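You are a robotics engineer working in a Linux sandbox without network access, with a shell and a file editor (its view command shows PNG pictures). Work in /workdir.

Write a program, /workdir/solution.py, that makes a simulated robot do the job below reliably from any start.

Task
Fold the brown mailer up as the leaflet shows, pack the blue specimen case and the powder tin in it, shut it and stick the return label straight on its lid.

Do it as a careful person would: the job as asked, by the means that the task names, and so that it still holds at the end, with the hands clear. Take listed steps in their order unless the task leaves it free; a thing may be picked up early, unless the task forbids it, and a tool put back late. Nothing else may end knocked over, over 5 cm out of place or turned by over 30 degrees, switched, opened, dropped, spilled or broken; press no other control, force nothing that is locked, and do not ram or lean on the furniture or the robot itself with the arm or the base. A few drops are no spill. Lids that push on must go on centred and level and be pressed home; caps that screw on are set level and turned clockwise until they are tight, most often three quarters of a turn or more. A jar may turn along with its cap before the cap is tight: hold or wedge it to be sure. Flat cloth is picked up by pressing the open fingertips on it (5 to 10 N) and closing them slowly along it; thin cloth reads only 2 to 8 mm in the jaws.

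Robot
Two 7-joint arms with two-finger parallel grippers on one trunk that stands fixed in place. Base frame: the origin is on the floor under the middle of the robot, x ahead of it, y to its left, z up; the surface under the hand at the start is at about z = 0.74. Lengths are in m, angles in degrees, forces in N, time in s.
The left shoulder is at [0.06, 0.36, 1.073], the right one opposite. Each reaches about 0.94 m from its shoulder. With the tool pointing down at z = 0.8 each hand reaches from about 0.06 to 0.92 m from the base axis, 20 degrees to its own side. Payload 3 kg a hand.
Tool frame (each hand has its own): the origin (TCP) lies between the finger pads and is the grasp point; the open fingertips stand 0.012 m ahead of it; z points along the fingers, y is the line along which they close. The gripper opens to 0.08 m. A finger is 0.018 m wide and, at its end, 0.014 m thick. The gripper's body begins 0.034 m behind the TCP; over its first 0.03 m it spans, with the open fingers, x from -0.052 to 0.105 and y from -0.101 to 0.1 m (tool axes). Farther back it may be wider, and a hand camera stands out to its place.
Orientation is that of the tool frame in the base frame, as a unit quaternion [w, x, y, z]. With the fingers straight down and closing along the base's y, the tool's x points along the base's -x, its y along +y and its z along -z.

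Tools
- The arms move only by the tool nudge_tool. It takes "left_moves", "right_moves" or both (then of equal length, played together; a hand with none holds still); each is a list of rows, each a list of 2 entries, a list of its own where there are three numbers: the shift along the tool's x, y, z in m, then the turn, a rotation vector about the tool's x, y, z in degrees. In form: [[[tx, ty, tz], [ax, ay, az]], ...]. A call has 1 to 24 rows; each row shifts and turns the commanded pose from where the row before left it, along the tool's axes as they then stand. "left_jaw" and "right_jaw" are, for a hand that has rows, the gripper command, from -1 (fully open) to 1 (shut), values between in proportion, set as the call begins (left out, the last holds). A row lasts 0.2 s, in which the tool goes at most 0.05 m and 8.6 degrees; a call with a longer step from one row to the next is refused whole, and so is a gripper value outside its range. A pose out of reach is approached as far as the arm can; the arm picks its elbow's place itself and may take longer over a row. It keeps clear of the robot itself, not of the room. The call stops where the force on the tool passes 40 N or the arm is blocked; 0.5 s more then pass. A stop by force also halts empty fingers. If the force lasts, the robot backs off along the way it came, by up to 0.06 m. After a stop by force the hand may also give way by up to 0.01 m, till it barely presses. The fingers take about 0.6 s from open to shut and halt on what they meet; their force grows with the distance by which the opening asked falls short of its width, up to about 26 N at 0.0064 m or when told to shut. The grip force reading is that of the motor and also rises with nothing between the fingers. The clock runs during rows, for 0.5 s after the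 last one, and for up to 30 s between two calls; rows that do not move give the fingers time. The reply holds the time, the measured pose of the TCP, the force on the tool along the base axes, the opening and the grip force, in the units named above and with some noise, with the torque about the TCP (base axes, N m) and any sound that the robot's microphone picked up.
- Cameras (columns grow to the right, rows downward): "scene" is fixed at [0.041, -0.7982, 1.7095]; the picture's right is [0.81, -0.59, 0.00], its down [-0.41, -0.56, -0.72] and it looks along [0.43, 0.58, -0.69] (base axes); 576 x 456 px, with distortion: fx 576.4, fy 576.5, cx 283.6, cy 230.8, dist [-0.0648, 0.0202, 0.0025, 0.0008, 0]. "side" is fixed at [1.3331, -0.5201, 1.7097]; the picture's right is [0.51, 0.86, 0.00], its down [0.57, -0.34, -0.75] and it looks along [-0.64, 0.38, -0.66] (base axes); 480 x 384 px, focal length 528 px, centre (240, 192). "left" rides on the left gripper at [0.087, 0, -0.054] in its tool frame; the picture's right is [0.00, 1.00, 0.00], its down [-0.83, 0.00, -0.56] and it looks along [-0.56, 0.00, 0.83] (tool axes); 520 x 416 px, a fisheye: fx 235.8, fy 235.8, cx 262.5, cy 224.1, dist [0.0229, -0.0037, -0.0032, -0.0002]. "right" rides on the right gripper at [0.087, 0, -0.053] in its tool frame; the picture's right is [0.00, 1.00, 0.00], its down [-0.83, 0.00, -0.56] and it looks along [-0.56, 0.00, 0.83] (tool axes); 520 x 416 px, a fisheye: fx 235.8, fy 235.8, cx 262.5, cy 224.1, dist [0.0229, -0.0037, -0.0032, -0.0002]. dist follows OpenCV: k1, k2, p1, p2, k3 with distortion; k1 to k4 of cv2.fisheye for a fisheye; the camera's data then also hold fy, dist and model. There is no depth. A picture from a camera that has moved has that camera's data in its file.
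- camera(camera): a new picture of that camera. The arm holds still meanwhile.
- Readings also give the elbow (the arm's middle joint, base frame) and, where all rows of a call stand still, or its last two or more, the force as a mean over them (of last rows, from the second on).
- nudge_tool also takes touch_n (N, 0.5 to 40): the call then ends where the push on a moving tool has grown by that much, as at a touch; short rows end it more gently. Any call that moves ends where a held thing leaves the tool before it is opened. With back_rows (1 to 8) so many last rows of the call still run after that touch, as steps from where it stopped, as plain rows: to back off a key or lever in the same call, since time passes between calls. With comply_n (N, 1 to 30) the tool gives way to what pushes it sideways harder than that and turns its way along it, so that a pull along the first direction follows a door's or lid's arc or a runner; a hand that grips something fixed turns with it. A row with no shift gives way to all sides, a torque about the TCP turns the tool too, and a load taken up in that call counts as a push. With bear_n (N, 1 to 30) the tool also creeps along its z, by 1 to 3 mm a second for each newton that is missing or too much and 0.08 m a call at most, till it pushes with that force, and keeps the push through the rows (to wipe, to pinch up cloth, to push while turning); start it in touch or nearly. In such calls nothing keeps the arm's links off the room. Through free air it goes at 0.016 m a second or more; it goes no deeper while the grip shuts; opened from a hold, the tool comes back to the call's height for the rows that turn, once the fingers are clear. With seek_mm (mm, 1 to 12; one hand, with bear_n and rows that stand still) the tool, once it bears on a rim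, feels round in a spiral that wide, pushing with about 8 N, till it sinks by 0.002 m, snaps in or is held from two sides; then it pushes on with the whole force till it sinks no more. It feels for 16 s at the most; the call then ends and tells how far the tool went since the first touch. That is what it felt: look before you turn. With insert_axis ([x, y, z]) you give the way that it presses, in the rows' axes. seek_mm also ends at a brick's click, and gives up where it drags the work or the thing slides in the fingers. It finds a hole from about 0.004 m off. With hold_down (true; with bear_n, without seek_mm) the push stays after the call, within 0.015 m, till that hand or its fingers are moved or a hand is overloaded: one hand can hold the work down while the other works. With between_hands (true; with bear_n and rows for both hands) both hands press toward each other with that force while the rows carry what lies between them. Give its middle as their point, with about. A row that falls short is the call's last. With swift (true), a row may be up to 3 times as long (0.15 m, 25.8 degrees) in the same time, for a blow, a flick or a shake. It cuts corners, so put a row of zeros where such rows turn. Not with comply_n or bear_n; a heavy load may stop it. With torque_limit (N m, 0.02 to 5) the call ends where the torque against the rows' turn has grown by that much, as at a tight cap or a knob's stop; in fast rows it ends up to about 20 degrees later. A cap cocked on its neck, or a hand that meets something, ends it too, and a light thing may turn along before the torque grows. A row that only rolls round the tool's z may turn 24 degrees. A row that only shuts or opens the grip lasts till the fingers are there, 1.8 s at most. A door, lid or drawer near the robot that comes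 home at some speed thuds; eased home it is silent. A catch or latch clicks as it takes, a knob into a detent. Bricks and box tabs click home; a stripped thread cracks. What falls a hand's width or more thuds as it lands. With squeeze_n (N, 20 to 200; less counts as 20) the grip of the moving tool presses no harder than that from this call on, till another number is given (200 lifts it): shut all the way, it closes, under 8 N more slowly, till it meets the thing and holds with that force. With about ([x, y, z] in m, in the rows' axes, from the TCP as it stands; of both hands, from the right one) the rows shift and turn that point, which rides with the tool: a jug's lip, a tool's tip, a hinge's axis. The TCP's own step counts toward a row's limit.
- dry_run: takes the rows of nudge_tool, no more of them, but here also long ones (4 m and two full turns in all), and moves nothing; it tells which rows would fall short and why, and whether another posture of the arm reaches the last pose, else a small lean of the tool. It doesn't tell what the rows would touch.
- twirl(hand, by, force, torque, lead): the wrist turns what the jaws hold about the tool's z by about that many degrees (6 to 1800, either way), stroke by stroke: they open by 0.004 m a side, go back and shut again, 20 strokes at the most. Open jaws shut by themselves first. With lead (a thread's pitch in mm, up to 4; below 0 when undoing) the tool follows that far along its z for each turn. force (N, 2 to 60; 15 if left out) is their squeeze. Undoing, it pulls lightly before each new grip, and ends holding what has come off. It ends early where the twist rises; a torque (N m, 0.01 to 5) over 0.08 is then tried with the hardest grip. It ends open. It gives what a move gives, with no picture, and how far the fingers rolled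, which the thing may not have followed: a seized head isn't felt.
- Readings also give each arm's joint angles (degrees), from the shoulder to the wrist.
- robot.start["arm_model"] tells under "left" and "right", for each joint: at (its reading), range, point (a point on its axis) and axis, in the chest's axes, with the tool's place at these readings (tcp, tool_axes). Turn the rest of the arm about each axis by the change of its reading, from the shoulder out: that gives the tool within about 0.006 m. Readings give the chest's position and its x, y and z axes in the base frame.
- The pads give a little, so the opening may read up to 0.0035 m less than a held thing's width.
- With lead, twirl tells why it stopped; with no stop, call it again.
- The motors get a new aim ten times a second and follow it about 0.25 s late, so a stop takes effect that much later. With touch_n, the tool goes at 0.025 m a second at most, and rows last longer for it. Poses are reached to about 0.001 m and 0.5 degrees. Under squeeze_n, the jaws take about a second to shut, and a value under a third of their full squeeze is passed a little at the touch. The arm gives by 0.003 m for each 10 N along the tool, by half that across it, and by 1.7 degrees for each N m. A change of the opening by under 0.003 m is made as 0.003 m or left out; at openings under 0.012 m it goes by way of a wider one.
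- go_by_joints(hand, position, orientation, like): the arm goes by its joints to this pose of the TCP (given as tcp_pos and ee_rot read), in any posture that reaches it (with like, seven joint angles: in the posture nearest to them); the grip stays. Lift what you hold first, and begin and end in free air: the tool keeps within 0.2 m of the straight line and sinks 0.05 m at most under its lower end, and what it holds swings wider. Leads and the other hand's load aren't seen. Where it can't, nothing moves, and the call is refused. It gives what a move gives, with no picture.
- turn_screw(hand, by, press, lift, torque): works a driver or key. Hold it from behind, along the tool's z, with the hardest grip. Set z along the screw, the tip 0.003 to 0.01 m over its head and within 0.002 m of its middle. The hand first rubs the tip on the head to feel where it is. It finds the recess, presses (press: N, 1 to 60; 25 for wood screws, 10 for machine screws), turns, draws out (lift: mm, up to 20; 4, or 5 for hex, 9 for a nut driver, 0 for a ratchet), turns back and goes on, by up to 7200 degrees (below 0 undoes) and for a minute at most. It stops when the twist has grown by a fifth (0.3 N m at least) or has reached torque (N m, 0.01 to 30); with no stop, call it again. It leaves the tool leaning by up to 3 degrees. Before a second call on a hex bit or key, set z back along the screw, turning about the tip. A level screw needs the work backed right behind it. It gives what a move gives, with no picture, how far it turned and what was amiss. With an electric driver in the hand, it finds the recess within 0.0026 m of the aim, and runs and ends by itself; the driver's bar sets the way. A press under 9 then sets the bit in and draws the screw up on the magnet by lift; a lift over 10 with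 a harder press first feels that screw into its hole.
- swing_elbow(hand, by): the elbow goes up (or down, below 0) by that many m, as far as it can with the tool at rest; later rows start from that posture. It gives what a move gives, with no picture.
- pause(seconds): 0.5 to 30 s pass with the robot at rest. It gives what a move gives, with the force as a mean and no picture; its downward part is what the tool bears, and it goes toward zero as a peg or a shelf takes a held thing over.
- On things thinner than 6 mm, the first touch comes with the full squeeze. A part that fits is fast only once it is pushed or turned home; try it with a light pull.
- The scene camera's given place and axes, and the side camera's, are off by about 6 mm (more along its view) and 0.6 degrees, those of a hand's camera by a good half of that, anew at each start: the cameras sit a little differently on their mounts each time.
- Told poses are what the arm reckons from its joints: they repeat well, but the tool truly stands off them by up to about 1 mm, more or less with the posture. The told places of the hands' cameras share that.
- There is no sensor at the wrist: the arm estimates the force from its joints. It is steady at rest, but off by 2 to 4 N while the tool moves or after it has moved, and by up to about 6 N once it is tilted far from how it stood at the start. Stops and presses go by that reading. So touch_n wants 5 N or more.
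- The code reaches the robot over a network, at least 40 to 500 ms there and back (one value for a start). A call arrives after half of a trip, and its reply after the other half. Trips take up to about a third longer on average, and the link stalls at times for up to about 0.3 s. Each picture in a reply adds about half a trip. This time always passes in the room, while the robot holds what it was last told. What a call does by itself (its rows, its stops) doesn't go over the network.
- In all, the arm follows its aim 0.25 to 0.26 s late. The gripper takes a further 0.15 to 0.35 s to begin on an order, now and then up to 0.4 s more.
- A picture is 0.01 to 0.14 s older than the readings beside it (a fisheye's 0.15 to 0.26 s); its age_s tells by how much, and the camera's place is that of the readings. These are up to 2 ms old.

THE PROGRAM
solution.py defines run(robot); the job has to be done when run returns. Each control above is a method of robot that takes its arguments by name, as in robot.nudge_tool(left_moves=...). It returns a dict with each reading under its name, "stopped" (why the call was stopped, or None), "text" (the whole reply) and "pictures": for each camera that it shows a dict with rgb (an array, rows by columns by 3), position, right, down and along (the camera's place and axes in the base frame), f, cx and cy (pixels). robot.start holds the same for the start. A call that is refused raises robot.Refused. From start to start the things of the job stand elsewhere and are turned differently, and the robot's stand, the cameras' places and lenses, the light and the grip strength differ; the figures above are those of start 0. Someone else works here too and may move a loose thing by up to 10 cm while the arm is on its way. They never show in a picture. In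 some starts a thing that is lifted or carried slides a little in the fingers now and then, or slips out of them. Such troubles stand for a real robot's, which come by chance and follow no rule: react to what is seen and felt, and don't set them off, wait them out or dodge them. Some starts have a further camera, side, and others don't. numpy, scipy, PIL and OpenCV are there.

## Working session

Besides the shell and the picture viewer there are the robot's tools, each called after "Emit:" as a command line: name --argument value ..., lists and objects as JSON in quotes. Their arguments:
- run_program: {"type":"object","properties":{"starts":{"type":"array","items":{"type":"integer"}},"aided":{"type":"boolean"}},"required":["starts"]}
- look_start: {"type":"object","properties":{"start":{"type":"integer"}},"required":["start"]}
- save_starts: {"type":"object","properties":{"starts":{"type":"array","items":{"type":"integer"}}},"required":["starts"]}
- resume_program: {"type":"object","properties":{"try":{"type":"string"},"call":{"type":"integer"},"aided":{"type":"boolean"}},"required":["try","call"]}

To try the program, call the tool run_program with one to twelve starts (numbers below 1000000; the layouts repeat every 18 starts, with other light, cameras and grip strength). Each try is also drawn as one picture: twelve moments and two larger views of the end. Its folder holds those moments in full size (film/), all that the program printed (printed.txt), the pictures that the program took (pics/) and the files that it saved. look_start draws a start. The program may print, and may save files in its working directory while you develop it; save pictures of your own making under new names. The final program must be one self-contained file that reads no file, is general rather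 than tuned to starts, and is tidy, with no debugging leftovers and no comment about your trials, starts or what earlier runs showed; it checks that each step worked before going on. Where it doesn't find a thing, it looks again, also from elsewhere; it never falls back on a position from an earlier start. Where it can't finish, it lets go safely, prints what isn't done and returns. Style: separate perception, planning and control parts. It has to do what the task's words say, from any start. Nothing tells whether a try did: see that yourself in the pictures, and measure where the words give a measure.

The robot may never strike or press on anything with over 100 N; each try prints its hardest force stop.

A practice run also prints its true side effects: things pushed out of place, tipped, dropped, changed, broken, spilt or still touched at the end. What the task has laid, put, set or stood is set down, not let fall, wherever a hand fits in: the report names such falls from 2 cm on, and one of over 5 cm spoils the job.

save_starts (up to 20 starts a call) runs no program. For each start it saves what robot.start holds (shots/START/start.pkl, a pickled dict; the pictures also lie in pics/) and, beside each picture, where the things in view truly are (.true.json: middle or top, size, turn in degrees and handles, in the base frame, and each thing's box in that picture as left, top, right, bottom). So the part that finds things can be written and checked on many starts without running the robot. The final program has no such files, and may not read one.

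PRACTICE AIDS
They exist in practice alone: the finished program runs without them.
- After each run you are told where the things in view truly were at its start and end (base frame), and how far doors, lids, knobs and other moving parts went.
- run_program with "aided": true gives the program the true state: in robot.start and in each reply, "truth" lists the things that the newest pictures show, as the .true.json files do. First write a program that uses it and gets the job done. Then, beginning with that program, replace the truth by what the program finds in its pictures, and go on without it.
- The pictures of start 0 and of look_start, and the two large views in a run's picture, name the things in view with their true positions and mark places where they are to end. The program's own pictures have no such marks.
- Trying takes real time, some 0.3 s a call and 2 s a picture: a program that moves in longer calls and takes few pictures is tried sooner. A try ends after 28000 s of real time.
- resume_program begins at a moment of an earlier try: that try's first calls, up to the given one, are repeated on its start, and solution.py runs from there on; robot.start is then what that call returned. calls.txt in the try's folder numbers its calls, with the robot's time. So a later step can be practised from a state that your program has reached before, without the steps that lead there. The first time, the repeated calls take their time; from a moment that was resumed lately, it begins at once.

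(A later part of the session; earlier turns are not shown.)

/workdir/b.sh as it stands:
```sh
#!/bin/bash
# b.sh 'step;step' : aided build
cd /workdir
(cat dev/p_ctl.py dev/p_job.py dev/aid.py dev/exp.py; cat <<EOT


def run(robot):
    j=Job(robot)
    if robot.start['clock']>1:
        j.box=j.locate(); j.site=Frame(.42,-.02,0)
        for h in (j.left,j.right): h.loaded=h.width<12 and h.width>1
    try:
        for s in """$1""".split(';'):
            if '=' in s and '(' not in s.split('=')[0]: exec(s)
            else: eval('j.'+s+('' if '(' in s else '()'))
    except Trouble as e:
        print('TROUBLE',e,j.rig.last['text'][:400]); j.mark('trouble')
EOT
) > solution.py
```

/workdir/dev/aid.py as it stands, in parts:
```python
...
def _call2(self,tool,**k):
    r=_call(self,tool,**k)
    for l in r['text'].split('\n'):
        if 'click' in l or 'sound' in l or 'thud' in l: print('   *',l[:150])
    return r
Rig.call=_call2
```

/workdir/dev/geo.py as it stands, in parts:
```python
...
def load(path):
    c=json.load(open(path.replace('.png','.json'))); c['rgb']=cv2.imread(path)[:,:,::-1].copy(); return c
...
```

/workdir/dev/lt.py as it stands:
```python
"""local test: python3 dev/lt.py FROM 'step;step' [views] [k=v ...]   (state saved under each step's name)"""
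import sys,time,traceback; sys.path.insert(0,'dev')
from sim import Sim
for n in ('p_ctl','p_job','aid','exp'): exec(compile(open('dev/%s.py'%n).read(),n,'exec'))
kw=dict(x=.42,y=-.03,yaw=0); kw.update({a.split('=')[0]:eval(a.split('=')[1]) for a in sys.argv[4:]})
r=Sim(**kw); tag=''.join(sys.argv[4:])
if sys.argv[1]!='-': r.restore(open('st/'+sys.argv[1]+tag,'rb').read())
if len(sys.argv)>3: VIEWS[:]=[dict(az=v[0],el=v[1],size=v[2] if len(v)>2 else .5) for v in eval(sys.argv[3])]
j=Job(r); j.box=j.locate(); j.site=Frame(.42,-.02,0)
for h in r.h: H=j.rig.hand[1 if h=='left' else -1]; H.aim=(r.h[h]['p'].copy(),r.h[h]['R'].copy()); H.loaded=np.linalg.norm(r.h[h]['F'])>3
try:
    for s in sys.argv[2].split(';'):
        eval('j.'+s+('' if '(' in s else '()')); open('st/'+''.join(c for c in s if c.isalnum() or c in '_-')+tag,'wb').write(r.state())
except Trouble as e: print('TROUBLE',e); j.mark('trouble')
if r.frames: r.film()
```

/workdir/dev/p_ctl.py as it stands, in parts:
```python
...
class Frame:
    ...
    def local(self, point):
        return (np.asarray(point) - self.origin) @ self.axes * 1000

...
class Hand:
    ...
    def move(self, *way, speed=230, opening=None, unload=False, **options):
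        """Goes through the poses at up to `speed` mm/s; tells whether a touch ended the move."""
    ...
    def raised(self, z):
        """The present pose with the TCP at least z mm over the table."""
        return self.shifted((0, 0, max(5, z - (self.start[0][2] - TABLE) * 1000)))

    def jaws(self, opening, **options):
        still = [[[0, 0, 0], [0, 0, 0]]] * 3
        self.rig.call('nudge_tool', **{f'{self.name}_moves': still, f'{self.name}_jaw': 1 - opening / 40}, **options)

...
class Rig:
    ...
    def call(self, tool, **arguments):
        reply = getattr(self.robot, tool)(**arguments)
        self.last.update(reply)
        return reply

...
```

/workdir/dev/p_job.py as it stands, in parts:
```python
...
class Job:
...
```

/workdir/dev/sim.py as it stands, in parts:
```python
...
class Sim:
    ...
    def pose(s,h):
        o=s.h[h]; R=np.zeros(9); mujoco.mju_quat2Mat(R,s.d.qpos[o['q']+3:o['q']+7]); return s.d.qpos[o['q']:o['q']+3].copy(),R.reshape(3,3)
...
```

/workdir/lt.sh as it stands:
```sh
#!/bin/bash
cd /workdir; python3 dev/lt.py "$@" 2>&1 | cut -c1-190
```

View /workdir/v/a.png

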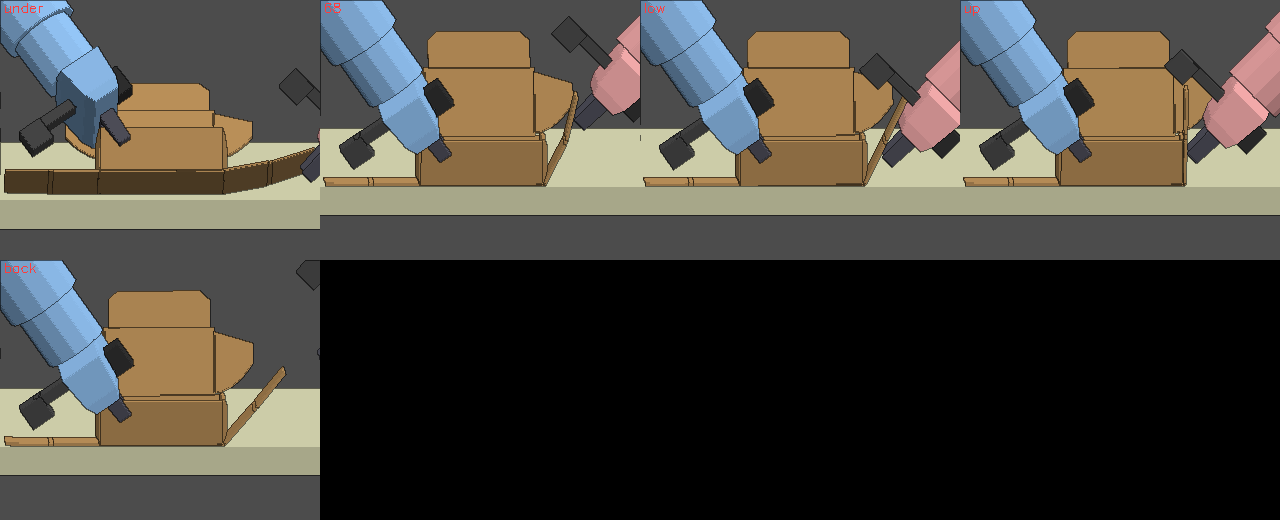

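```bash
cd /workdir && ./lt.sh lift_side-18 "let_go(1);hold_front(-1,0,35,50,2);brace;let_go(-1);roll_side(-1);unbrace;hold_front(-1,35,60,53,3);lift_side(1,0);roll_side(1);let_go(-1)" "[]"
```

```text
holding    t169 [ 0.422 -0.02   0.742] -88.8 tilt 0.1 fw=88 bw=68 lfe=83 lbe=85 rfe=84 rbe=85 row=48 gap154
       front wall~L f 52.0, front wall~R f 52.1
near       t175 [ 0.423 -0.021  0.742] -89.7 tilt 0.1 fw=88 bw=69 lfe=83 lbe=85 rfe=83 rbe=84 row=48 gap67
       front wall~R f 52.4, L body~L lid wing 5.6
touch      t176 [ 0.423 -0.02   0.742] -89.3 tilt 0.1 fw=88 bw=68 lfe=83 lbe=85 rfe=84 rbe=84 row=48 gap67
       front wall~R f 52.0, L body~L lid wing 0.7, L back ear~L f 7.0
[21.9 91.8 75.5]
drag       t181 [ 0.422 -0.02   0.742] -89.2 tilt 0.1 fw=88 bw=88 lfe=82 lbe=85 rfe=84 rbe=85 row=48 gap63
       front wall~R f 52.1, L back ear~L f 14.3, L f~L front ear 10.0
press      t183 [ 0.422 -0.02   0.742] -89.1 tilt 0.1 fw=88 bw=87 lfe=81 lbe=84 rfe=84 rbe=85 row=48 gap63
       front wall~R f 52.0, L f~L front ear 11.0, L back ear~L f 14.6
[-2.2 92.2 72. ]
half       t191 [ 0.422 -0.02   0.742] -89.0 tilt 0.1 fw=87 bw=87 lfe=82 lbe=86 rfe=90 rbe=90 row=90 rwt=10 riw=7 gap163
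       front wall~R f 52.0, L f~L front ear 10.6, L back ear~L f 14.7, R f~R inner wall 1.2
over       t192 [ 0.422 -0.02   0.742] -89.1 tilt 0.1 fw=87 bw=87 lfe=82 lbe=86 rfe=90 rbe=90 row=89 rwt=38 riw=27 gap123
       L f~L front ear 10.9, L back ear~L f 13.5, R f~R inner wall 2.0
55         t193 [ 0.422 -0.02   0.742] -89.1 tilt 0.1 fw=87 bw=87 lfe=82 lbe=86 rfe=90 rbe=90 row=90 rwt=49 riw=42 gap106
       L f~L front ear 10.1, L back ear~L f 12.9, R f~R inner wall 1.8
42         t194 [ 0.422 -0.02   0.742] -89.1 tilt 0.1 fw=87 bw=87 lfe=82 lbe=86 rfe=90 rbe=90 row=90 rwt=64 riw=55 gap72
       L f~L front ear 10.0, L back ear~L f 13.1, R f~R inner wall 2.1
28         t195 [ 0.422 -0.02   0.742] -89.1 tilt 0.1 fw=87 bw=87 lfe=82 lbe=86 rfe=89 rbe=89 row=88 rwt=74 riw=70 gap62
       L f~L front ear 10.1, L back ear~L f 12.9, R f~R inner wall 3.4
18         t196 [ 0.423 -0.02   0.742] -89.1 tilt 0.1 fw=87 bw=87 lfe=82 lbe=86 rfe=89 rbe=89 row=89 rwt=78 riw=82 gap60
       L f~L front ear 10.3, L back ear~L f 12.9, R f~R inner wall 4.1
10         t196 [ 0.423 -0.02   0.742] -89.0 tilt 0.2 fw=88 bw=87 lfe=82 lbe=86 rfe=90 rbe=90 row=89 rwt=79 riw=94 gap63
       L f~L front ear 10.8, L back ear~L f 13.0, R f~R inner wall 4.0
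   * a click
pinch      t198 [ 0.423 -0.02   0.742] -89.0 tilt 0.4 fw=87 bw=87 lfe=83 lbe=86 rfe=90 rbe=90 row=90 rwt=78 riw=102 gap64
       L f~L front ear 11.1, L back ear~L f 12.7, R f~R inner wall 30.5, R f~R outer wall 26.7
bear       t201 [ 0.423 -0.02   0.742] -89.3 tilt 0.1 fw=87 bw=87 lfe=81 lbe=84 rfe=90 rbe=90 row=89 rwt=89 riw=91 gap63
       L f~L front ear 12.8, L back ear~L f 13.8, R f~R outer wall 27.5, R f~R inner wall 29.5
open       t202 [ 0.423 -0.02   0.742] -89.3 tilt 0.0 fw=87 bw=87 lfe=81 lbe=85 rfe=90 rbe=90 row=90 rwt=91 riw=88 gap63
       L f~L front ear 12.7, L back ear~L f 13.3, R f~R outer wall 24.1, R f~R inner wall 28.1, R body~R wall top 19.2
rolled     t203 [ 0.423 -0.02   0.742] -89.3 tilt 0.1 fw=87 bw=87 lfe=81 lbe=85 rfe=90 rbe=90 row=90 rwt=88 riw=91 gap103
       L f~L front ear 11.0, L back ear~L f 11.9
unbraced   t205 [ 0.423 -0.02   0.742] -89.3 tilt 0.1 fw=87 bw=87 lfe=82 lbe=85 rfe=90 rbe=90 row=90 rwt=88 riw=91 gap175
       L f~L front ear 6.3, L back ear~L f 6.9
holding    t212 [ 0.422 -0.02   0.742] -89.2 tilt 0.1 fw=87 bw=87 lfe=82 lbe=85 rfe=90 rbe=90 row=90 rwt=88 riw=91 gap232
       front wall~R f 52.0
under      t217 [ 0.427 -0.02   0.761] -89.4 tilt 22.6 fw=88 bw=86 lfe=82 lbe=85 low=10 lwt=4 liw=4 rfe=90 rbe=90 row=90 rwt=87 riw=92 gap215
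       front wall~R f 52.0, L f~L inner wall 1.0
68         t220 [ 0.423 -0.02   0.742] -89.3 tilt 0.1 fw=87 bw=86 lfe=85 lbe=85 low=62 lwt=8 liw=6 rfe=90 rbe=90 row=90 rwt=87 riw=92 gap172
       front wall~R f 52.0, L f~L inner wall 0.9
low        t222 [ 0.423 -0.02   0.742] -89.2 tilt 0.1 fw=87 bw=86 lfe=85 lbe=85 low=62 rfe=90 rbe=90 row=90 rwt=87 riw=92 gap133
       front wall~R f 52.0, L f~L inner wall 1.5, L f~L wall top 1.6, L f~L outer wall 2.2
up         t224 [ 0.423 -0.02   0.742] -89.3 tilt 0.1 fw=87 bw=86 lfe=89 lbe=89 low=87 rfe=90 rbe=90 row=90 rwt=87 riw=92 gap116
       front wall~R f 52.0, L f~L outer wall 2.3
back       t226 [ 0.423 -0.02   0.742] -89.2 tilt 0.1 fw=87 bw=86 lfe=84 lbe=85 low=48 rfe=90 rbe=90 row=90 rwt=87 riw=92 gap264
       front wall~R f 52.0, L f~L outer wall 1.5, L body~L inner wall 0.2
half       t232 [ 0.423 -0.021  0.742] -89.4 tilt 0.1 fw=87 bw=86 lfe=89 lbe=89 low=88 lwt=10 liw=8 rfe=90 rbe=90 row=90 rwt=87 riw=92 gap127
       front wall~R f 52.0, L f~L inner wall 1.6
over       t233 [ 0.423 -0.021  0.742] -89.3 tilt 0.1 fw=87 bw=85 lfe=90 lbe=90 low=90 lwt=38 liw=26 rfe=90 rbe=90 row=90 rwt=87 riw=92 gap91
       front wall~R f 52.0, L f~L inner wall 1.9
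55         t234 [ 0.423 -0.021  0.742] -89.3 tilt 0.1 fw=87 bw=85 lfe=89 lbe=90 low=89 lwt=49 liw=42 rfe=90 rbe=90 row=90 rwt=87 riw=92 gap54
       front wall~R f 52.0, L f~L inner wall 1.9
42         t235 [ 0.423 -0.021  0.742] -89.2 tilt 0.1 fw=87 bw=85 lfe=89 lbe=89 low=86 lwt=65 liw=57 rfe=90 rbe=90 row=90 rwt=87 riw=92 gap31
       front wall~R f 52.1, L f~L inner wall 2.2
28         t236 [ 0.423 -0.021  0.742] -89.2 tilt 0.1 fw=87 bw=85 lfe=89 lbe=89 low=88 lwt=69 liw=76 rfe=90 rbe=90 row=90 rwt=87 riw=92 gap27
       front wall~R f 52.2, L f~L inner wall 5.6
18         t236 [ 0.423 -0.02   0.742] -89.2 tilt 0.1 fw=87 bw=85 lfe=89 lbe=89 low=89 lwt=75 liw=87 rfe=90 rbe=90 row=90 rwt=87 riw=92 gap24
       front wall~R f 52.0, L f~L inner wall 3.9
10         t237 [ 0.422 -0.02   0.742] -89.0 tilt 0.1 fw=87 bw=85 lfe=90 lbe=90 low=89 lwt=79 liw=95 rfe=90 rbe=90 row=90 rwt=87 riw=92 gap28
       front wall~R f 52.0, L f~L inner wall 4.0
   * a click
pinch      t238 [ 0.422 -0.02   0.742] -89.0 tilt 0.1 fw=87 bw=85 lfe=90 lbe=90 low=90 lwt=80 liw=100 rfe=90 rbe=90 row=90 rwt=87 riw=92 gap27
       front wall~R f 52.0, L f~L inner wall 29.8, L f~L outer wall 25.0
bear       t242 [ 0.422 -0.02   0.742] -88.9 tilt 0.1 fw=87 bw=85 lfe=90 lbe=90 low=90 lwt=91 liw=90 rfe=90 rbe=90 row=90 rwt=87 riw=92 gap27
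       front wall~R f 52.0, L f~L outer wall 24.9, L f~L inner wall 29.8
open       t243 [ 0.422 -0.02   0.742] -88.8 tilt 0.1 fw=87 bw=85 lfe=90 lbe=90 low=89 lwt=91 liw=88 rfe=90 rbe=90 row=90 rwt=87 riw=92 gap27
       front wall~R f 52.0, L f~L outer wall 23.4, L f~L inner wall 28.8, L body~L wall top 25.4
rolled     t244 [ 0.423 -0.02   0.742] -89.2 tilt 0.1 fw=87 bw=85 lfe=90 lbe=90 low=90 lwt=90 liw=90 rfe=90 rbe=90 row=90 rwt=87 riw=92 gap47
       front wall~R f 52.0
```

```bash
cd /workdir && ./b.sh "left.move(j.left.raised(130));hold_front(-1);ears(1);tuck(1);let_go(-1);hold_front(1);ears(-1);tuck(-1);lift_side(-1,8);let_go(1);hold_front(-1,0,35,50,2);brace;let_go(-1);roll_side(-1);unbrace;hold_front(-1,35,60,53,3);lift_side(1,0);roll_side(1);let_go(-1)" && python3 -c "import ast;ast.parse(open('solution.py').read())"
```

```text
(no output)
```

Emit:
resume_program --try "027_start0" --call 54 --aided true

```text
start 0: the program ran to its end; ended at 371 s after 158 calls; force stops 0; side effects: none; picture: runs/033_start0/film.png
truly, at the start (base frame, m): brown mailer middle [0.535, -0.007, 0.741], turned -93.0 degrees; blue specimen case middle [0.519, 0.277, 0.749], turned -102.0 degrees; brown mailer inside top [0.539, -0.007, 0.743], turned -93.0 degrees; powder tin middle [0.634, 0.325, 0.749], turned -96.0 degrees; return label middle [0.531, -0.348, 0.816], turned -86.0 degrees; brown mailer right wall top middle [0.526, -0.162, 0.741], turned to -0.0 degrees (shut 90.0, open 0.0); brown mailer right outer wall middle [0.528, -0.127, 0.741], turned to -0.0 degrees (shut 90.0, open 0.0); brown mailer right inner wall middle [0.524, -0.196, 0.741], turned to -0.0 degrees (shut 90.0, open 0.0); brown mailer right front ear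 middle [0.447, -0.11, 0.741], turned to -0.0 degrees (shut 90.0, open 0.0); brown mailer right back ear middle [0.61, -0.119, 0.741], turned to 0.0 degrees (shut 90.0, open 0.0); label feeder middle [0.574, -0.346, 0.777], turned -86.0 degrees; brown mailer left inner wall middle [0.545, 0.181, 0.741], turned to -0.0 degrees (shut 90.0, open 0.0); brown mailer front wall middle [0.452, -0.002, 0.741], turned to 0.0 degrees (shut 90.0, open 0.0); brown mailer back wall middle [0.618, -0.012, 0.741], turned to -0.0 degrees (shut 90.0, open 0.0); brown mailer left wall top middle [0.543, 0.147, 0.741], turned to -0.0 degrees (shut 90.0, open 0.0); brown mailer right lid wing middle [0.693, -0.116, 0.741], turned to 0.0 degrees (shut 90.0, open 0.0)
truly, at the end (base frame, m): brown mailer middle [0.423, -0.02, 0.741], turned -94.0 degrees; blue specimen case middle [0.519, 0.277, 0.749], turned -102.0 degrees; powder tin middle [0.634, 0.325, 0.749], turned -96.0 degrees; return label middle [0.531, -0.348, 0.816], turned -86.0 degrees; brown mailer left lid wing middle [0.486, 0.076, 0.854], turned to 0.1 degrees (shut 90.0, open 0.0); brown mailer left front ear middle [0.398, 0.068, 0.773], turned to 86.0 degrees (shut 90.0, open 0.0); brown mailer left inner wall middle [0.433, 0.124, 0.786], turned to 1.4 degrees (shut 90.0, open 0.0); brown mailer left back ear middle [0.459, 0.063, 0.772], turned to 89.3 degrees (shut 90.0, open 0.0); brown mailer lid middle [0.479, -0.024, 0.854], turned to -0.0 degrees (shut 90.0, open 0.0); brown mailer tuck flap middle [0.482, -0.024, 0.932], turned to 0.0 degrees (shut 90.0, open 0.0); brown mailer left outer wall middle [0.431, 0.1, 0.745], turned to 6.8 degrees (shut 90.0, open 0.0); brown mailer front wall middle [0.37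, -0.016, 0.773], turned to 87.0 degrees (shut 90.0, open 0.0); brown mailer left wall top middle [0.433, 0.13, 0.753], turned to 92.4 degrees (shut 90.0, open 0.0); brown mailer back wall middle [0.476, -0.023, 0.773], turned to 87.7 degrees (shut 90.0, open 0.0); brown mailer right wall top middle [0.417, -0.105, 0.806], turned to 69.8 degrees (shut 90.0, open 0.0); brown mailer right lid wing middle [0.472, -0.124, 0.854], turned to 0.1 degrees (shut 90.0, open 0.0)
truly, parts that move: brown mailer right wall top turns from 90 (shut) to 0 (open) degrees: -0 at the start, -0 to 98.8 on the way, 69.8 at the end; brown mailer right outer wall turns from 90 (shut) to 0 (open) degrees: -0 at the start, -0 to 90.4 on the way, 89.7 at the end; brown mailer right inner wall turns from 90 (shut) to 0 (open) degrees: -0 at the start, -0 to 109.3 on the way, 106.8 at the end; brown mailer right front ear turns from 90 (shut) to 0 (open) degrees: -0 at the start, -1.2 to 151 on the way, 89.5 at the end; brown mailer right back ear turns from 90 (shut) to 0 (open) degrees: 0 at the start, 0 to 158.6 on the way, 89.5 at the end; brown mailer left inner wall turns from 90 (shut) to 0 (open) degrees: -0 at the start, -0 to 12.3 on the way, 1.4 at the end; brown mailer front wall turns from 90 (shut) to 0 (open) degrees: 0 at the start, 0 to 91.8 on the way, 87 at the end; brown mailer back wall turns from 90 (shut) to 0 (open) degrees: -0 at the start, -0 to 90.7 on the way, 87.7 at the end
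0 fw=87 row=90 rbe=90 bw=89 F [-2  3  5] [ 2  1 10] w 45.0 2.9
under    t321 [0.427, -0.021, 0.762] -3.9 tilt 22 rfe=90 riw=108 rwt=70 row=90 fw=89 rbe=90 liw=5 lwt=5 bw=89 low=9 F [-2  5 -1] [ 2 -2  1] w 80.1 2.9
68       t326 [0.424, -0.021, 0.742] -4.2 tilt 0 rfe=90 riw=108 rwt=70 fw=86 row=90 rbe=90 liw=12 lfe=71 lwt=69 low=20 bw=88 F [-1  4  1] [ 1 -2 13] w 79.8 2.9
low      t328 [0.424, -0.02, 0.742] -3.9 tilt 0 rfe=90 riw=108 rwt=70 fw=86 lfe=71 row=90 liw=10 rbe=90 lwt=124 lbe=89 F [-1  2  3] [ 1 -1 14] w 80.1 2.9
up       t333 [0.424, -0.021, 0.741] -3.9 tilt 0 rfe=90 lfe=90 riw=108 rwt=70 fw=86 row=90 liw=8 rbe=90 low=12 lwt=135 lbe=90 F [0 5 3] [ 2 -2 12] w 79.8 2.9
back     t336 [0.424, -0.02, 0.742] -4.0 tilt 0 rfe=90 riw=108 rwt=70 fw=86 row=90 rbe=90 bw=88 lfe=86 F [-3  2  3] [ 3 -1  9] w 79.8 2.9
half     t342 [0.424, -0.02, 0.742] -4.2 tilt 0 liw=4 rfe=90 lfe=86 riw=108 rwt=70 fw=86 row=90 lwt=109 lbe=89 low=10 F [0 6 3] [ 2 -1 12] w 55.1 2.9
over     t344 [0.424, -0.021, 0.741] -4.2 tilt 0 rfe=90 lfe=93 liw=7 riw=107 lbe=93 rwt=70 fw=86 row=90 low=12 rbe=90 F [-1  4  4] [ 0 -3 15] w 55.1 2.9
55       t346 [0.424, -0.021, 0.741] -4.2 tilt 0 rfe=90 lfe=89 lbe=89 riw=107 rwt=70 liw=7 fw=86 row=90 low=6 rbe=90 F [1 2 2] [ 0 -1 12] w 55.1 2.9
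42       t348 [0.424, -0.021, 0.742] -4.2 tilt 0 lfe=90 rfe=89 lbe=90 liw=7 riw=107 rwt=70 fw=86 row=90 low=4 lwt=146 rbe=90 F [0 2 2] [ 0 -1 13] w 55.1 2.9
28       t350 [0.424, -0.021, 0.741] -4.2 tilt 0 lfe=94 rfe=89 lbe=94 liw=7 low=5 riw=107 rwt=70 fw=86 row=90 lwt=150 rbe=90 F [-1  3  4] [ 1 -2 13] w 42.1 2.9
18       t352 [0.424, -0.021, 0.741] -4.2 tilt 0 lfe=94 rfe=89 liw=7 lbe=94 low=4 riw=107 rwt=70 fw=86 row=90 lwt=152 rbe=90 F [2 2 2] [ 1 -2 13] w 28.1 2.9
10       t354 [0.424, -0.021, 0.742] -4.2 tilt 0 lfe=94 liw=7 rfe=89 lbe=94 low=5 riw=107 rwt=70 fw=86 row=90 lwt=152 rbe=90 F [0 0 1] [ 1 -2 13] w 18.2 2.9
pinch    t356 [0.424, -0.02, 0.742] -3.6 tilt 0 lfe=93 rfe=89 lbe=93 liw=7 riw=107 rwt=70 fw=87 row=90 lwt=154 rbe=89 F [0 0 2] [ 1 -1 13] w 3.1 2.9
bear     t360 [0.424, -0.02, 0.741] -3.6 tilt 0 lfe=93 rfe=89 lbe=93 liw=7 riw=107 rwt=70 fw=87 row=90 lwt=154 rbe=89 F [-6  4 25] [ 3  0 12] w 3.1 2.9
open     t363 [0.423, -0.02, 0.742] -3.6 tilt 0 lfe=93 rfe=89 liw=6 lbe=93 riw=107 rwt=70 fw=87 row=90 lwt=152 rbe=89 F [-1  2  2] [ 1 -1 13] w 30.2 2.9
rolled   t366 [0.424, -0.02, 0.742] -4.0 tilt 0 rfe=89 riw=107 rwt=70 fw=87 row=90 rbe=89 lfe=86 lbe=89 F [-1  1  0] [ 1  0 14] w 30.2 2.9
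```

```bash
cd /workdir && cut -c1-175 runs/033_start0/printed.txt | head -36
```

```text
holding  t113 [0.43, -0.025, 0.742] 0.0 tilt 0 fw=90 bw=67 F [0 2 0] [ 1 -1 13] w 60.1 2.9
150      t128 [0.43, -0.025, 0.741] -0.0 tilt 0 lfe=150 fw=90 bw=67 F [0 2 4] [ 0 -3 12] w 80.1 2.9
110      t135 [0.43, -0.025, 0.742] 0.3 tilt 0 lfe=86 fw=90 lbe=107 bw=77 F [-1  3  2] [ 0 -3 12] w 79.8 2.9
ears     t138 [0.43, -0.025, 0.742] -0.0 tilt 0 fw=90 lfe=86 bw=75 lbe=55 F [0 2 2] [ 0 -3 11] w 80.1 2.9
by       t143 [0.43, -0.025, 0.741] -0.0 tilt 0 fw=90 lbe=55 bw=75 F [0 3 2] [ 0 -4 12] w 80.1 2.9
top      t150 [0.43, -0.025, 0.741] -0.3 tilt 0 lbe=156 fw=90 lfe=86 bw=67 F [-2  3  2] [ 0 -3 12] w 79.8 2.9
tucked   t153 [0.43, -0.025, 0.742] -0.0 tilt 0 fw=90 lbe=89 lfe=86 F [1 2 2] [ 0 -3 12] w 80.1 2.9
holding  t166 [0.43, -0.024, 0.741] 0.0 tilt 0 lfe=86 fw=90 lbe=89 bw=67 F [-3  2 14] [ 1 -1  3] w 2.9 39.8
150      t181 [0.43, -0.024, 0.742] -0.0 tilt 0 rfe=151 lfe=86 fw=90 lbe=89 bw=67 F [-2  4 10] [ 2 -1  5] w 2.9 80.1
110      t189 [0.43, -0.024, 0.741] -0.0 tilt 0 rfe=86 lfe=86 fw=90 rbe=109 lbe=89 bw=78 F [-2  5 10] [ 1 -4  2] w 2.9 80.1
ears     t192 [0.43, -0.024, 0.742] -0.0 tilt 0 lfe=86 fw=90 lbe=89 rfe=86 bw=75 rbe=56 F [-2  6 10] [ 2 -2  2] w 2.9 79.8
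by       t196 [0.43, -0.024, 0.741] -0.0 tilt 0 lfe=86 fw=90 rbe=56 lbe=89 rfe=86 F [-3  3 10] [1 1 2] w 2.9 79.8
top      t203 [0.431, -0.024, 0.742] 0.6 tilt 0 lfe=86 rbe=157 fw=90 rfe=86 lbe=89 bw=68 F [-1  5 11] [-1 -2  1] w 2.9 79.8
tucked   t206 [0.43, -0.024, 0.742] -0.0 tilt 0 lfe=86 fw=90 lbe=89 rbe=90 rfe=86 F [-2  2  7] [ 3 -2  0] w 2.9 79.8
under    t216 [0.434, -0.024, 0.761] -0.3 tilt 23 lfe=86 fw=92 lbe=89 riw=5 rwt=6 row=9 bw=68 rfe=86 F [0 4 2] [ 2 -5  2] w 2.9 80.1
68       t220 [0.432, -0.023, 0.741] 0.3 tilt 0 lfe=86 fw=81 riw=6 rwt=7 rfe=86 lbe=89 row=62 bw=68 F [0 4 9] [ 2 -3  2] w 2.9 79.8
low      t223 [0.431, -0.023, 0.741] 0.6 tilt 0 lfe=86 fw=81 rfe=86 row=62 lbe=89 rbe=90 bw=68 F [ 0  3 10] [ 1 -3  4] w 2.9 79.8
up       t227 [0.431, -0.023, 0.741] 0.6 tilt 0 lfe=86 rfe=89 fw=81 row=88 lbe=89 rbe=90 bw=68 F [0 3 9] [ 3 -5  2] w 2.9 79.8
back     t230 [0.43, -0.025, 0.741] 0.0 tilt 0 lfe=86 fw=82 lbe=89 bw=68 rfe=86 F [-2  4 10] [ 1 -1  5] w 2.9 79.8
holding  t247 [0.43, -0.026, 0.741] 0.0 tilt 0 fw=88 rfe=86 row=45 rbe=90 bw=67 lfe=86 lbe=89 F [-2  2  2] [2 0 7] w 39.8 2.9
near     t256 [0.43, -0.026, 0.742] -0.6 tilt 0 fw=88 lbe=89 rfe=86 lfe=86 row=45 rbe=90 bw=68 F [-2  4  4] [2 1 6] w 45.0 2.9
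touch    t258 [0.43, -0.026, 0.742] -0.6 tilt 0 fw=88 lbe=89 rfe=86 lfe=86 row=45 rbe=90 bw=68 F [-1  2  6] [2 1 3] w 45.0 2.9
[22.6 92.4 73.9]
drag     t264 [0.43, -0.026, 0.742] -0.3 tilt 0 fw=87 lfe=86 lbe=90 rfe=86 row=45 rbe=90 bw=89 F [ 3  2 15] [0 0 2] w 43.9 2.6
press    t267 [0.43, -0.026, 0.742] -0.3 tilt 0 fw=87 lfe=86 lbe=90 rfe=86 row=45 rbe=90 bw=90 F [ 3  3 23] [0 0 2] w 43.7 2.6
[-0.1 92.7 69.9]
half     t277 [0.432, -0.026, 0.742] 0.3 tilt 0 rwt=9 lfe=86 lbe=93 riw=7 row=90 rfe=90 rbe=90 F [ 1  3 19] [ 1 -4  4] w 44.5 54.3
over     t280 [0.432, -0.026, 0.742] 0.7 tilt 0 rwt=50 riw=11 row=90 rfe=90 lfe=87 lbe=95 rbe=90 F [ 0  1 18] [ 0 -6  5] w 44.5 54.9
55       t281 [0.432, -0.026, 0.741] 0.6 tilt 0 rwt=76 riw=10 row=90 rfe=90 lfe=88 lbe=96 rbe=90 fw=87 F [ 1  1 18] [ 2 -3  4] w 44.5 54.6
42       t283 [0.432, -0.026, 0.741] 0.6 tilt 0 rwt=99 riw=17 rfe=90 row=90 lfe=88 rbe=90 lbe=95 fw=87 F [ 1  0 17] [-1 -1  3] w 44.2 54.6
28       t285 [0.432, -0.026, 0.741] 0.6 tilt 0 rfe=90 row=90 riw=43 rwt=99 rbe=90 lfe=88 lbe=95 fw=87 F [ 1  1 17] [-1  2  2] w 44.2 42.1
18       t287 [0.432, -0.026, 0.741] 0.6 tilt 0 rfe=89 row=90 riw=62 rwt=98 rbe=89 lfe=88 lbe=95 fw=87 F [ 1  1 17] [-2  3  2] w 44.5 28.6
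10       t289 [0.432, -0.03, 0.742] 1.0 tilt 0 riw=73 rfe=89 row=89 rwt=91 rbe=89 lfe=82 lbe=90 fw=87 F [ 0  0 17] [0 5 3] w 44.5 20.8
pinch    t292 [0.432, -0.03, 0.742] 1.0 tilt 0 riw=87 rfe=90 row=90 rwt=80 rbe=90 lfe=82 lbe=90 fw=87 F [ 0  1 17] [-1  2  4] w 44.5 18.2
bear     t296 [0.432, -0.03, 0.741] 1.0 tilt 0 riw=109 row=90 rfe=90 rwt=69 rbe=90 lfe=82 lbe=89 fw=87 F [ 0  1 17] [ -5 -10  22] w 44.5 10.9
open     t299 [0.432, -0.029, 0.742] 1.0 tilt 0 riw=109 row=90 rfe=90 rwt=70 rbe=90 lfe=82 lbe=90 fw=87 F [ 0  2 17] [ 1 -1  1] w 44.5 30.2
```

View /workdir/runs/033_start0/film.png

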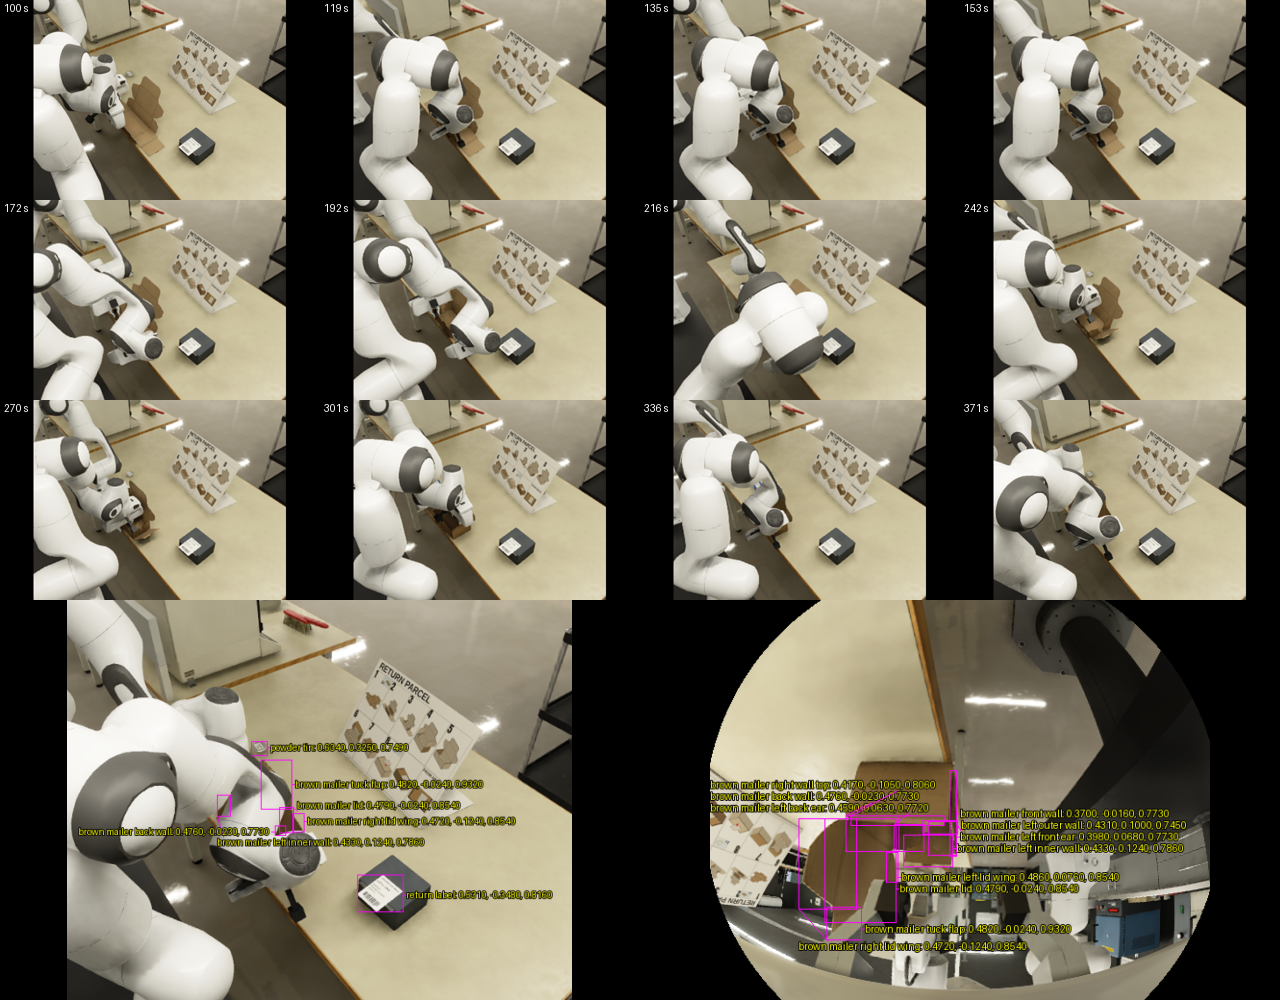

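```bash
cd /workdir && cut -c1-175 runs/033_start0/printed.txt | sed -n 37,41p; grep -n -i -E "click|sound|heard" runs/033_start0/calls.txt | head; sed -n 100,135p runs/033_start0/calls.txt | cut -c1-150; python3 - <<'E'
import json
T=json.load(open('shots/0/pics/'+sorted(__import__('os').listdir('shots/0/pics'))[-1]))
for t in T['things']:
    if any(k in t['name'] for k in('left inner','left wall top','lid','flap','label','inside')) or t['name']=='brown mailer': print({k:v for k,v in t.items() if k!='box'})
E
```

```text
rolled   t302 [0.431, -0.029, 0.742] 1.0 tilt 0 lfe=82 lbe=89 rwt=70 riw=109 row=90 rfe=90 F [ 0  2 17] [-1  2  0] w 44.5 30.2
unbraced t305 [0.424, -0.021, 0.741] -4.0 tilt 0 rwt=70 riw=109 row=90 rfe=90 rbe=90 F [-2  1  2] [0 1 0] w 45.0 30.2
holding  t315 [0.424, -0.021, 0.742] -4.0 tilt 0 rfe=90 riw=109 rwt=70 fw=87 row=90 rbe=90 bw=89 F [-2  3  5] [ 2  1 10] w 45.0 2.9
under    t321 [0.427, -0.021, 0.762] -3.9 tilt 22 rfe=90 riw=108 rwt=70 row=90 fw=89 rbe=90 liw=5 lwt=5 bw=89 low=9 F [-2  5 -1] [ 2 -2  1] w 80.1 2.9
68       t326 [0.424, -0.021, 0.742] -4.2 tilt 0 rfe=90 riw=108 rwt=70 fw=86 row=90 rbe=90 liw=12 lfe=71 lwt=69 low=20 bw=88 F [-1  4  1] [ 1 -2 13] w 79.8 2.9
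100 196.5 s camera
101 200.1 s nudge_tool
102 202.9 s pause
103 203.2 s camera
104 206.2 s nudge_tool
105 206.6 s camera
106 211.1 s nudge_tool
107 213.5 s nudge_tool
108 215.5 s nudge_tool
109 215.8 s camera
110 218.0 s nudge_tool
111 220.2 s nudge_tool
112 220.5 s camera
113 222.7 s nudge_tool
114 223.0 s camera
115 224.8 s nudge_tool
116 227.1 s pause
117 227.4 s camera
118 230.1 s nudge_tool
119 230.5 s camera
120 232.9 s nudge_tool
121 235.5 s nudge_tool
122 235.8 s camera
123 241.6 s nudge_tool
124 242.7 s nudge_tool
125 243.9 s nudge_tool
126 246.0 s nudge_tool
127 247.0 s nudge_tool
128 247.3 s camera
129 247.8 s camera
130 254.4 s nudge_tool
131 256.0 s nudge_tool
132 256.4 s camera
133 258.4 s nudge_tool
134 258.7 s camera
135 263.9 s nudge_tool
{'name': 'brown mailer', 'centre': [0.535, -0.007, 0.741], 'size': [0.176, 0.103, 0.003], 'yaw': -93.0, 'tilt': 0, 'foot_top_z': [0.74, 0.743]}
{'name': 'brown mailer inside', 'top': [0.539, -0.007, 0.743], 'size': [0.132, 0.076], 'yaw': -93.0}
{'name': 'return label', 'centre': [0.531, -0.348, 0.816], 'size': [0.06, 0.08, 0.0], 'yaw': -86.0, 'tilt': 0, 'foot_top_z': [0.815, 0.816]}
{'name': 'label feeder', 'centre': [0.574, -0.346, 0.777], 'size': [0.12, 0.118, 0.075], 'yaw': -86.0, 'tilt': 0, 'foot_top_z': [0.74, 0.815]}
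{'name': 'brown mailer left inner wall', 'centre': [0.545, 0.181, 0.741], 'handles': [[0.547, 0.205, 0.741]], 'moves': 'turns', 'axis': [1.0, -0.06, 0.0], 'pivot': [0.544, 0.151, 0.741], 'now': -0.0, 'shut_open': [90.0, 0.0]}
{'name': 'brown mailer left wall top', 'centre': [0.543, 0.147, 0.741], 'moves': 'turns', 'axis': [1.0, -0.06, 0.0], 'pivot': [0.543, 0.144, 0.741], 'now': -0.0, 'shut_open': [90.0, 0.0]}
{'name': 'brown mailer right lid wing', 'centre': [0.693, -0.116, 0.741], 'handles': [[0.701, -0.14, 0.741]], 'moves': 'turns', 'axis': [-1.0, 0.06, 0.0], 'pivot': [0.693, -0.093, 0.741], 'now': 0.0, 'shut_open': [90.0, 0.0]}
```

```bash
cd /workdir && sed -n 141,170p runs/033_start0/calls.txt | tr '\n' ';'; cat > dev/exp.py <<'E'
STILL=[[[0,0,0],[0,0,0]]]
def _x(self):
    h=self.right; box=self.box
    loc=lambda: print('   tip',np.round(box.local(h.pose[0]+h.pose[1][:,2]*.0122),1))
    loc()
    h.jaws(15); self.mark('15'); loc()
    for n in (10,20,28):
        r=self.rig.call('nudge_tool',right_moves=STILL*12,bear_n=n); self.mark('bear%d'%n); loc(); print(r['text'][:200].replace('\n','|'))
    h.jaws(0); self.mark('shut'); loc()
    h.jaws(30); h.aim=None
    h.move(h.raised(130),unload=True); self.mark('up')
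Job.x=_x
E
./b.sh "x"
```

```text
141 275.2 s nudge_tool;142 277.4 s nudge_tool;143 277.7 s camera;144 279.5 s nudge_tool;145 279.8 s camera;146 281.3 s nudge_tool;147 281.6 s camera;148 283.0 s nudge_tool;149 283.3 s camera;150 285.2 s nudge_tool;151 285.5 s camera;152 287.2 s nudge_tool;153 287.6 s camera;154 289.2 s nudge_tool;155 289.6 s camera;156 291.6 s nudge_tool;157 291.9 s camera;158 295.9 s nudge_tool;159 296.2 s camera;160 299.1 s nudge_tool;161 299.4 s camera;162 301.0 s nudge_tool;163 302.1 s nudge_tool;164 302.5 s camera;165 305.1 s nudge_tool;166 305.4 s camera;167 305.9 s camera;168 309.9 s nudge_tool;169 311.1 s nudge_tool;170 313.6 s nudge_tool;
```

Emit:
resume_program --try "033_start0" --call 157 --aided true

```text
start 0: the program ran to its end; ended at 315 s after 15 calls; force stops 0; side effects: parcel left front ear is still touched; parcel left back ear is still touched; picture: runs/034_start0/film.png
truly, at the start (base frame, m): brown mailer middle [0.535, -0.007, 0.741], turned -93.0 degrees; blue specimen case middle [0.519, 0.277, 0.749], turned -102.0 degrees; brown mailer inside top [0.539, -0.007, 0.743], turned -93.0 degrees; powder tin middle [0.634, 0.325, 0.749], turned -96.0 degrees; return label middle [0.531, -0.348, 0.816], turned -86.0 degrees; brown mailer right wall top middle [0.526, -0.162, 0.741], turned to -0.0 degrees (shut 90.0, open 0.0); brown mailer right outer wall middle [0.528, -0.127, 0.741], turned to -0.0 degrees (shut 90.0, open 0.0); brown mailer right inner wall middle [0.524, -0.196, 0.741], turned to -0.0 degrees (shut 90.0, open 0.0); brown mailer right front ear middle [0.447, -0.11, 0.741], turned to -0.0 degrees (shut 90.0, open 0.0); brown mailer right back ear middle [0.61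, -0.119, 0.741], turned to 0.0 degrees (shut 90.0, open 0.0); label feeder middle [0.574, -0.346, 0.777], turned -86.0 degrees; brown mailer left inner wall middle [0.545, 0.181, 0.741], turned to -0.0 degrees (shut 90.0, open 0.0); brown mailer front wall middle [0.452, -0.002, 0.741], turned to 0.0 degrees (shut 90.0, open 0.0); brown mailer back wall middle [0.618, -0.012, 0.741], turned to -0.0 degrees (shut 90.0, open 0.0); brown mailer left wall top middle [0.543, 0.147, 0.741], turned to -0.0 degrees (shut 90.0, open 0.0); brown mailer right lid wing middle [0.693, -0.116, 0.741], turned to 0.0 degrees (shut 90.0, open 0.0)
truly, at the end (base frame, m): brown mailer middle [0.432, -0.027, 0.741], turned -89.0 degrees; blue specimen case middle [0.519, 0.277, 0.749], turned -102.0 degrees; brown mailer inside top [0.436, -0.027, 0.743], turned -89.0 degrees; powder tin middle [0.634, 0.325, 0.749], turned -96.0 degrees; return label middle [0.531, -0.348, 0.816], turned -86.0 degrees; brown mailer left front ear middle [0.4, 0.059, 0.773], turned to 84.9 degrees (shut 90.0, open 0.0); brown mailer left back ear middle [0.459, 0.057, 0.771], turned to 91.9 degrees (shut 90.0, open 0.0); brown mailer right wall top middle [0.433, -0.112, 0.806], turned to 69.6 degrees (shut 90.0, open 0.0); brown mailer right lid wing middle [0.483, -0.127, 0.854], turned to 0.1 degrees (shut 90.0, open 0.0); brown mailer left lid wing middle [0.481, 0.074, 0.854], turned to 0.1 degrees (shut 90.0, open 0.0); brown mailer left outer wall middle [0.43, 0.093, 0.742], turned to 0.5 degrees (shut 90.0, open 0.0); brown mailer left wall top middle [0.43, 0.128, 0.742], turned to -0.1 degrees (shut 90.0, open 0.0); brown mailer right inner wall middle [0.433, -0.108, 0.776], turned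 to 109.0 degrees (shut 90.0, open 0.0); brown mailer right outer wall middle [0.433, -0.115, 0.773], turned to 89.9 degrees (shut 90.0, open 0.0); brown mailer right front ear middle [0.402, -0.113, 0.773], turned to 89.5 degrees (shut 90.0, open 0.0); brown mailer lid middle [0.482, -0.027, 0.854], turned to -0.1 degrees (shut 90.0, open 0.0)
truly, parts that move: brown mailer right wall top turns from 90 (shut) to 0 (open) degrees: -0 at the start, -0 to 98.8 on the way, 69.6 at the end; brown mailer right outer wall turns from 90 (shut) to 0 (open) degrees: -0 at the start, -0 to 90.4 on the way, 89.9 at the end; brown mailer right inner wall turns from 90 (shut) to 0 (open) degrees: -0 at the start, -0 to 109.1 on the way, 109 at the end; brown mailer right front ear turns from 90 (shut) to 0 (open) degrees: -0 at the start, -1.2 to 151 on the way, 89.5 at the end; brown mailer right back ear turns from 90 (shut) to 0 (open) degrees: 0 at the start, 0 to 158.6 on the way, 89.5 at the end; brown mailer left inner wall turns from 90 (shut) to 0 (open) degrees: -0 at the start, -0 to 0.2 on the way, 0.2 at the end; brown mailer front wall turns from 90 (shut) to 0 (open) degrees: 0 at the start, 0 to 91.8 on the way, 87.4 at the end; brown mailer back wall turns from 90 (shut) to 0 (open) degrees: -0 at the start, -0 to 90.6 on the way, 90.6 at the end
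   tip [-15.2 -80.5  26.9]
15       t295 [0.431, -0.028, 0.742] 0.6 tilt 0 riw=98 row=89 rfe=89 rwt=74 rbe=89 lfe=83 lbe=90 fw=87 F [-3  3 16] [-1 -1  1] w 44.5 15.1
   tip [-15.2 -80.8  27. ]
bear10   t299 [0.431, -0.028, 0.741] 0.7 tilt 0 riw=98 row=89 rfe=89 rwt=74 rbe=89 lfe=83 lbe=90 fw=87 F [-2  2 16] [-1  0 10] w 44.5 16.1
   tip [-14.3 -80.7  21.4]
clock: 298.8|left_tcp_pos: [0.4286, 0.0656, 0.8098]|left_ee_rot: [0.496, 0.51, -0.504, 0.49]|left_ft_force: [-2.4, 2.4, 16.3]|left_mean force: [-2.57, 2.41, 16.4]|left_wrist_torque: [-0.16, 0.1, 0.6]|
bear20   t302 [0.431, -0.028, 0.741] 0.7 tilt 0 riw=97 row=89 rfe=89 rwt=74 rbe=89 lfe=83 lbe=90 fw=87 F [-2  2 16] [-2 -4 20] w 44.5 16.1
   tip [-14.  -80.5  21.3]
clock: 302.5|left_tcp_pos: [0.4286, 0.0656, 0.8099]|left_ee_rot: [0.496, 0.51, -0.504, 0.49]|left_ft_force: [-2.4, 2.5, 16.2]|left_mean force: [-2.31, 2.45, 16.1]|left_wrist_torque: [-0.15, 0.1, 0.59]
bear28   t306 [0.431, -0.028, 0.741] 1.0 tilt 0 riw=96 row=89 rfe=89 rwt=75 rbe=89 lfe=83 lbe=90 fw=87 F [-2  2 16] [-7 -4 29] w 44.5 16.4
   tip [-13.9 -80.4  21.2]
clock: 306.2|left_tcp_pos: [0.4285, 0.0657, 0.8099]|left_ee_rot: [0.496, 0.51, -0.504, 0.49]|left_ft_force: [-2.0, 2.5, 15.8]|left_mean force: [-2.1, 2.46, 15.86]|left_wrist_torque: [-0.15, 0.11, 0.6]
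shut     t309 [0.431, -0.028, 0.741] 1.0 tilt 0 riw=98 row=90 rfe=90 rwt=74 rbe=90 lfe=83 lbe=90 fw=87 F [-3  4 16] [-4 -6 29] w 44.5 15.6
   tip [-13.8 -80.5  21.3]
up       t315 [0.432, -0.027, 0.741] 0.7 tilt 0 lfe=85 lbe=92 rwt=70 riw=109 row=90 rfe=90 rbe=90 F [-1  3 20] [1 0 1] w 44.5 30.2
```

```bash
cd /workdir && tail -4 runs/034_start0/calls.txt; python3 - <<'E'
s=open('dev/aid.py').read()
a=s.index("    for l in r['text'].split"); b=s.index("    return r\nRig.call")
s=s[:a]+"""    for l in r['text'].split('\\n'):
        if l.strip() and not l.startswith(('left_','right_','clock','chest','stopped','picture','Picture')): print('   *',tool[:5],l[:150])
"""+s[b:]
open('dev/aid.py','w').write(s)
E
cat > dev/exp.py <<'E'
STILL=[[[0,0,0],[0,0,0]]]
def _x(self):
    h=self.right; box=self.box
    loc=lambda: print('   tip',np.round(box.local(h.pose[0]+h.pose[1][:,2]*.0122),1))
    h.jaws(0)
    h.move(box.pose(-12,-87,100),box.pose(-12,-87,76))
    h.move(box.pose(-12,-87,60),speed=15,touch_n=6); self.mark('touch'); loc()
    for n in (10,20,30):
        r=self.rig.call('nudge_tool',right_moves=STILL*10,bear_n=n); self.mark('bear%d'%n); loc()
    h.aim=None
    h.move(h.raised(130),unload=True); self.mark('up')
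    print(r['text'])
Job.x=_x
E
./b.sh "x"
```

```text
169 312.2 s nudge_tool
170 313.7 s nudge_tool
171 314.8 s nudge_tool
172 315.1 s camera
```

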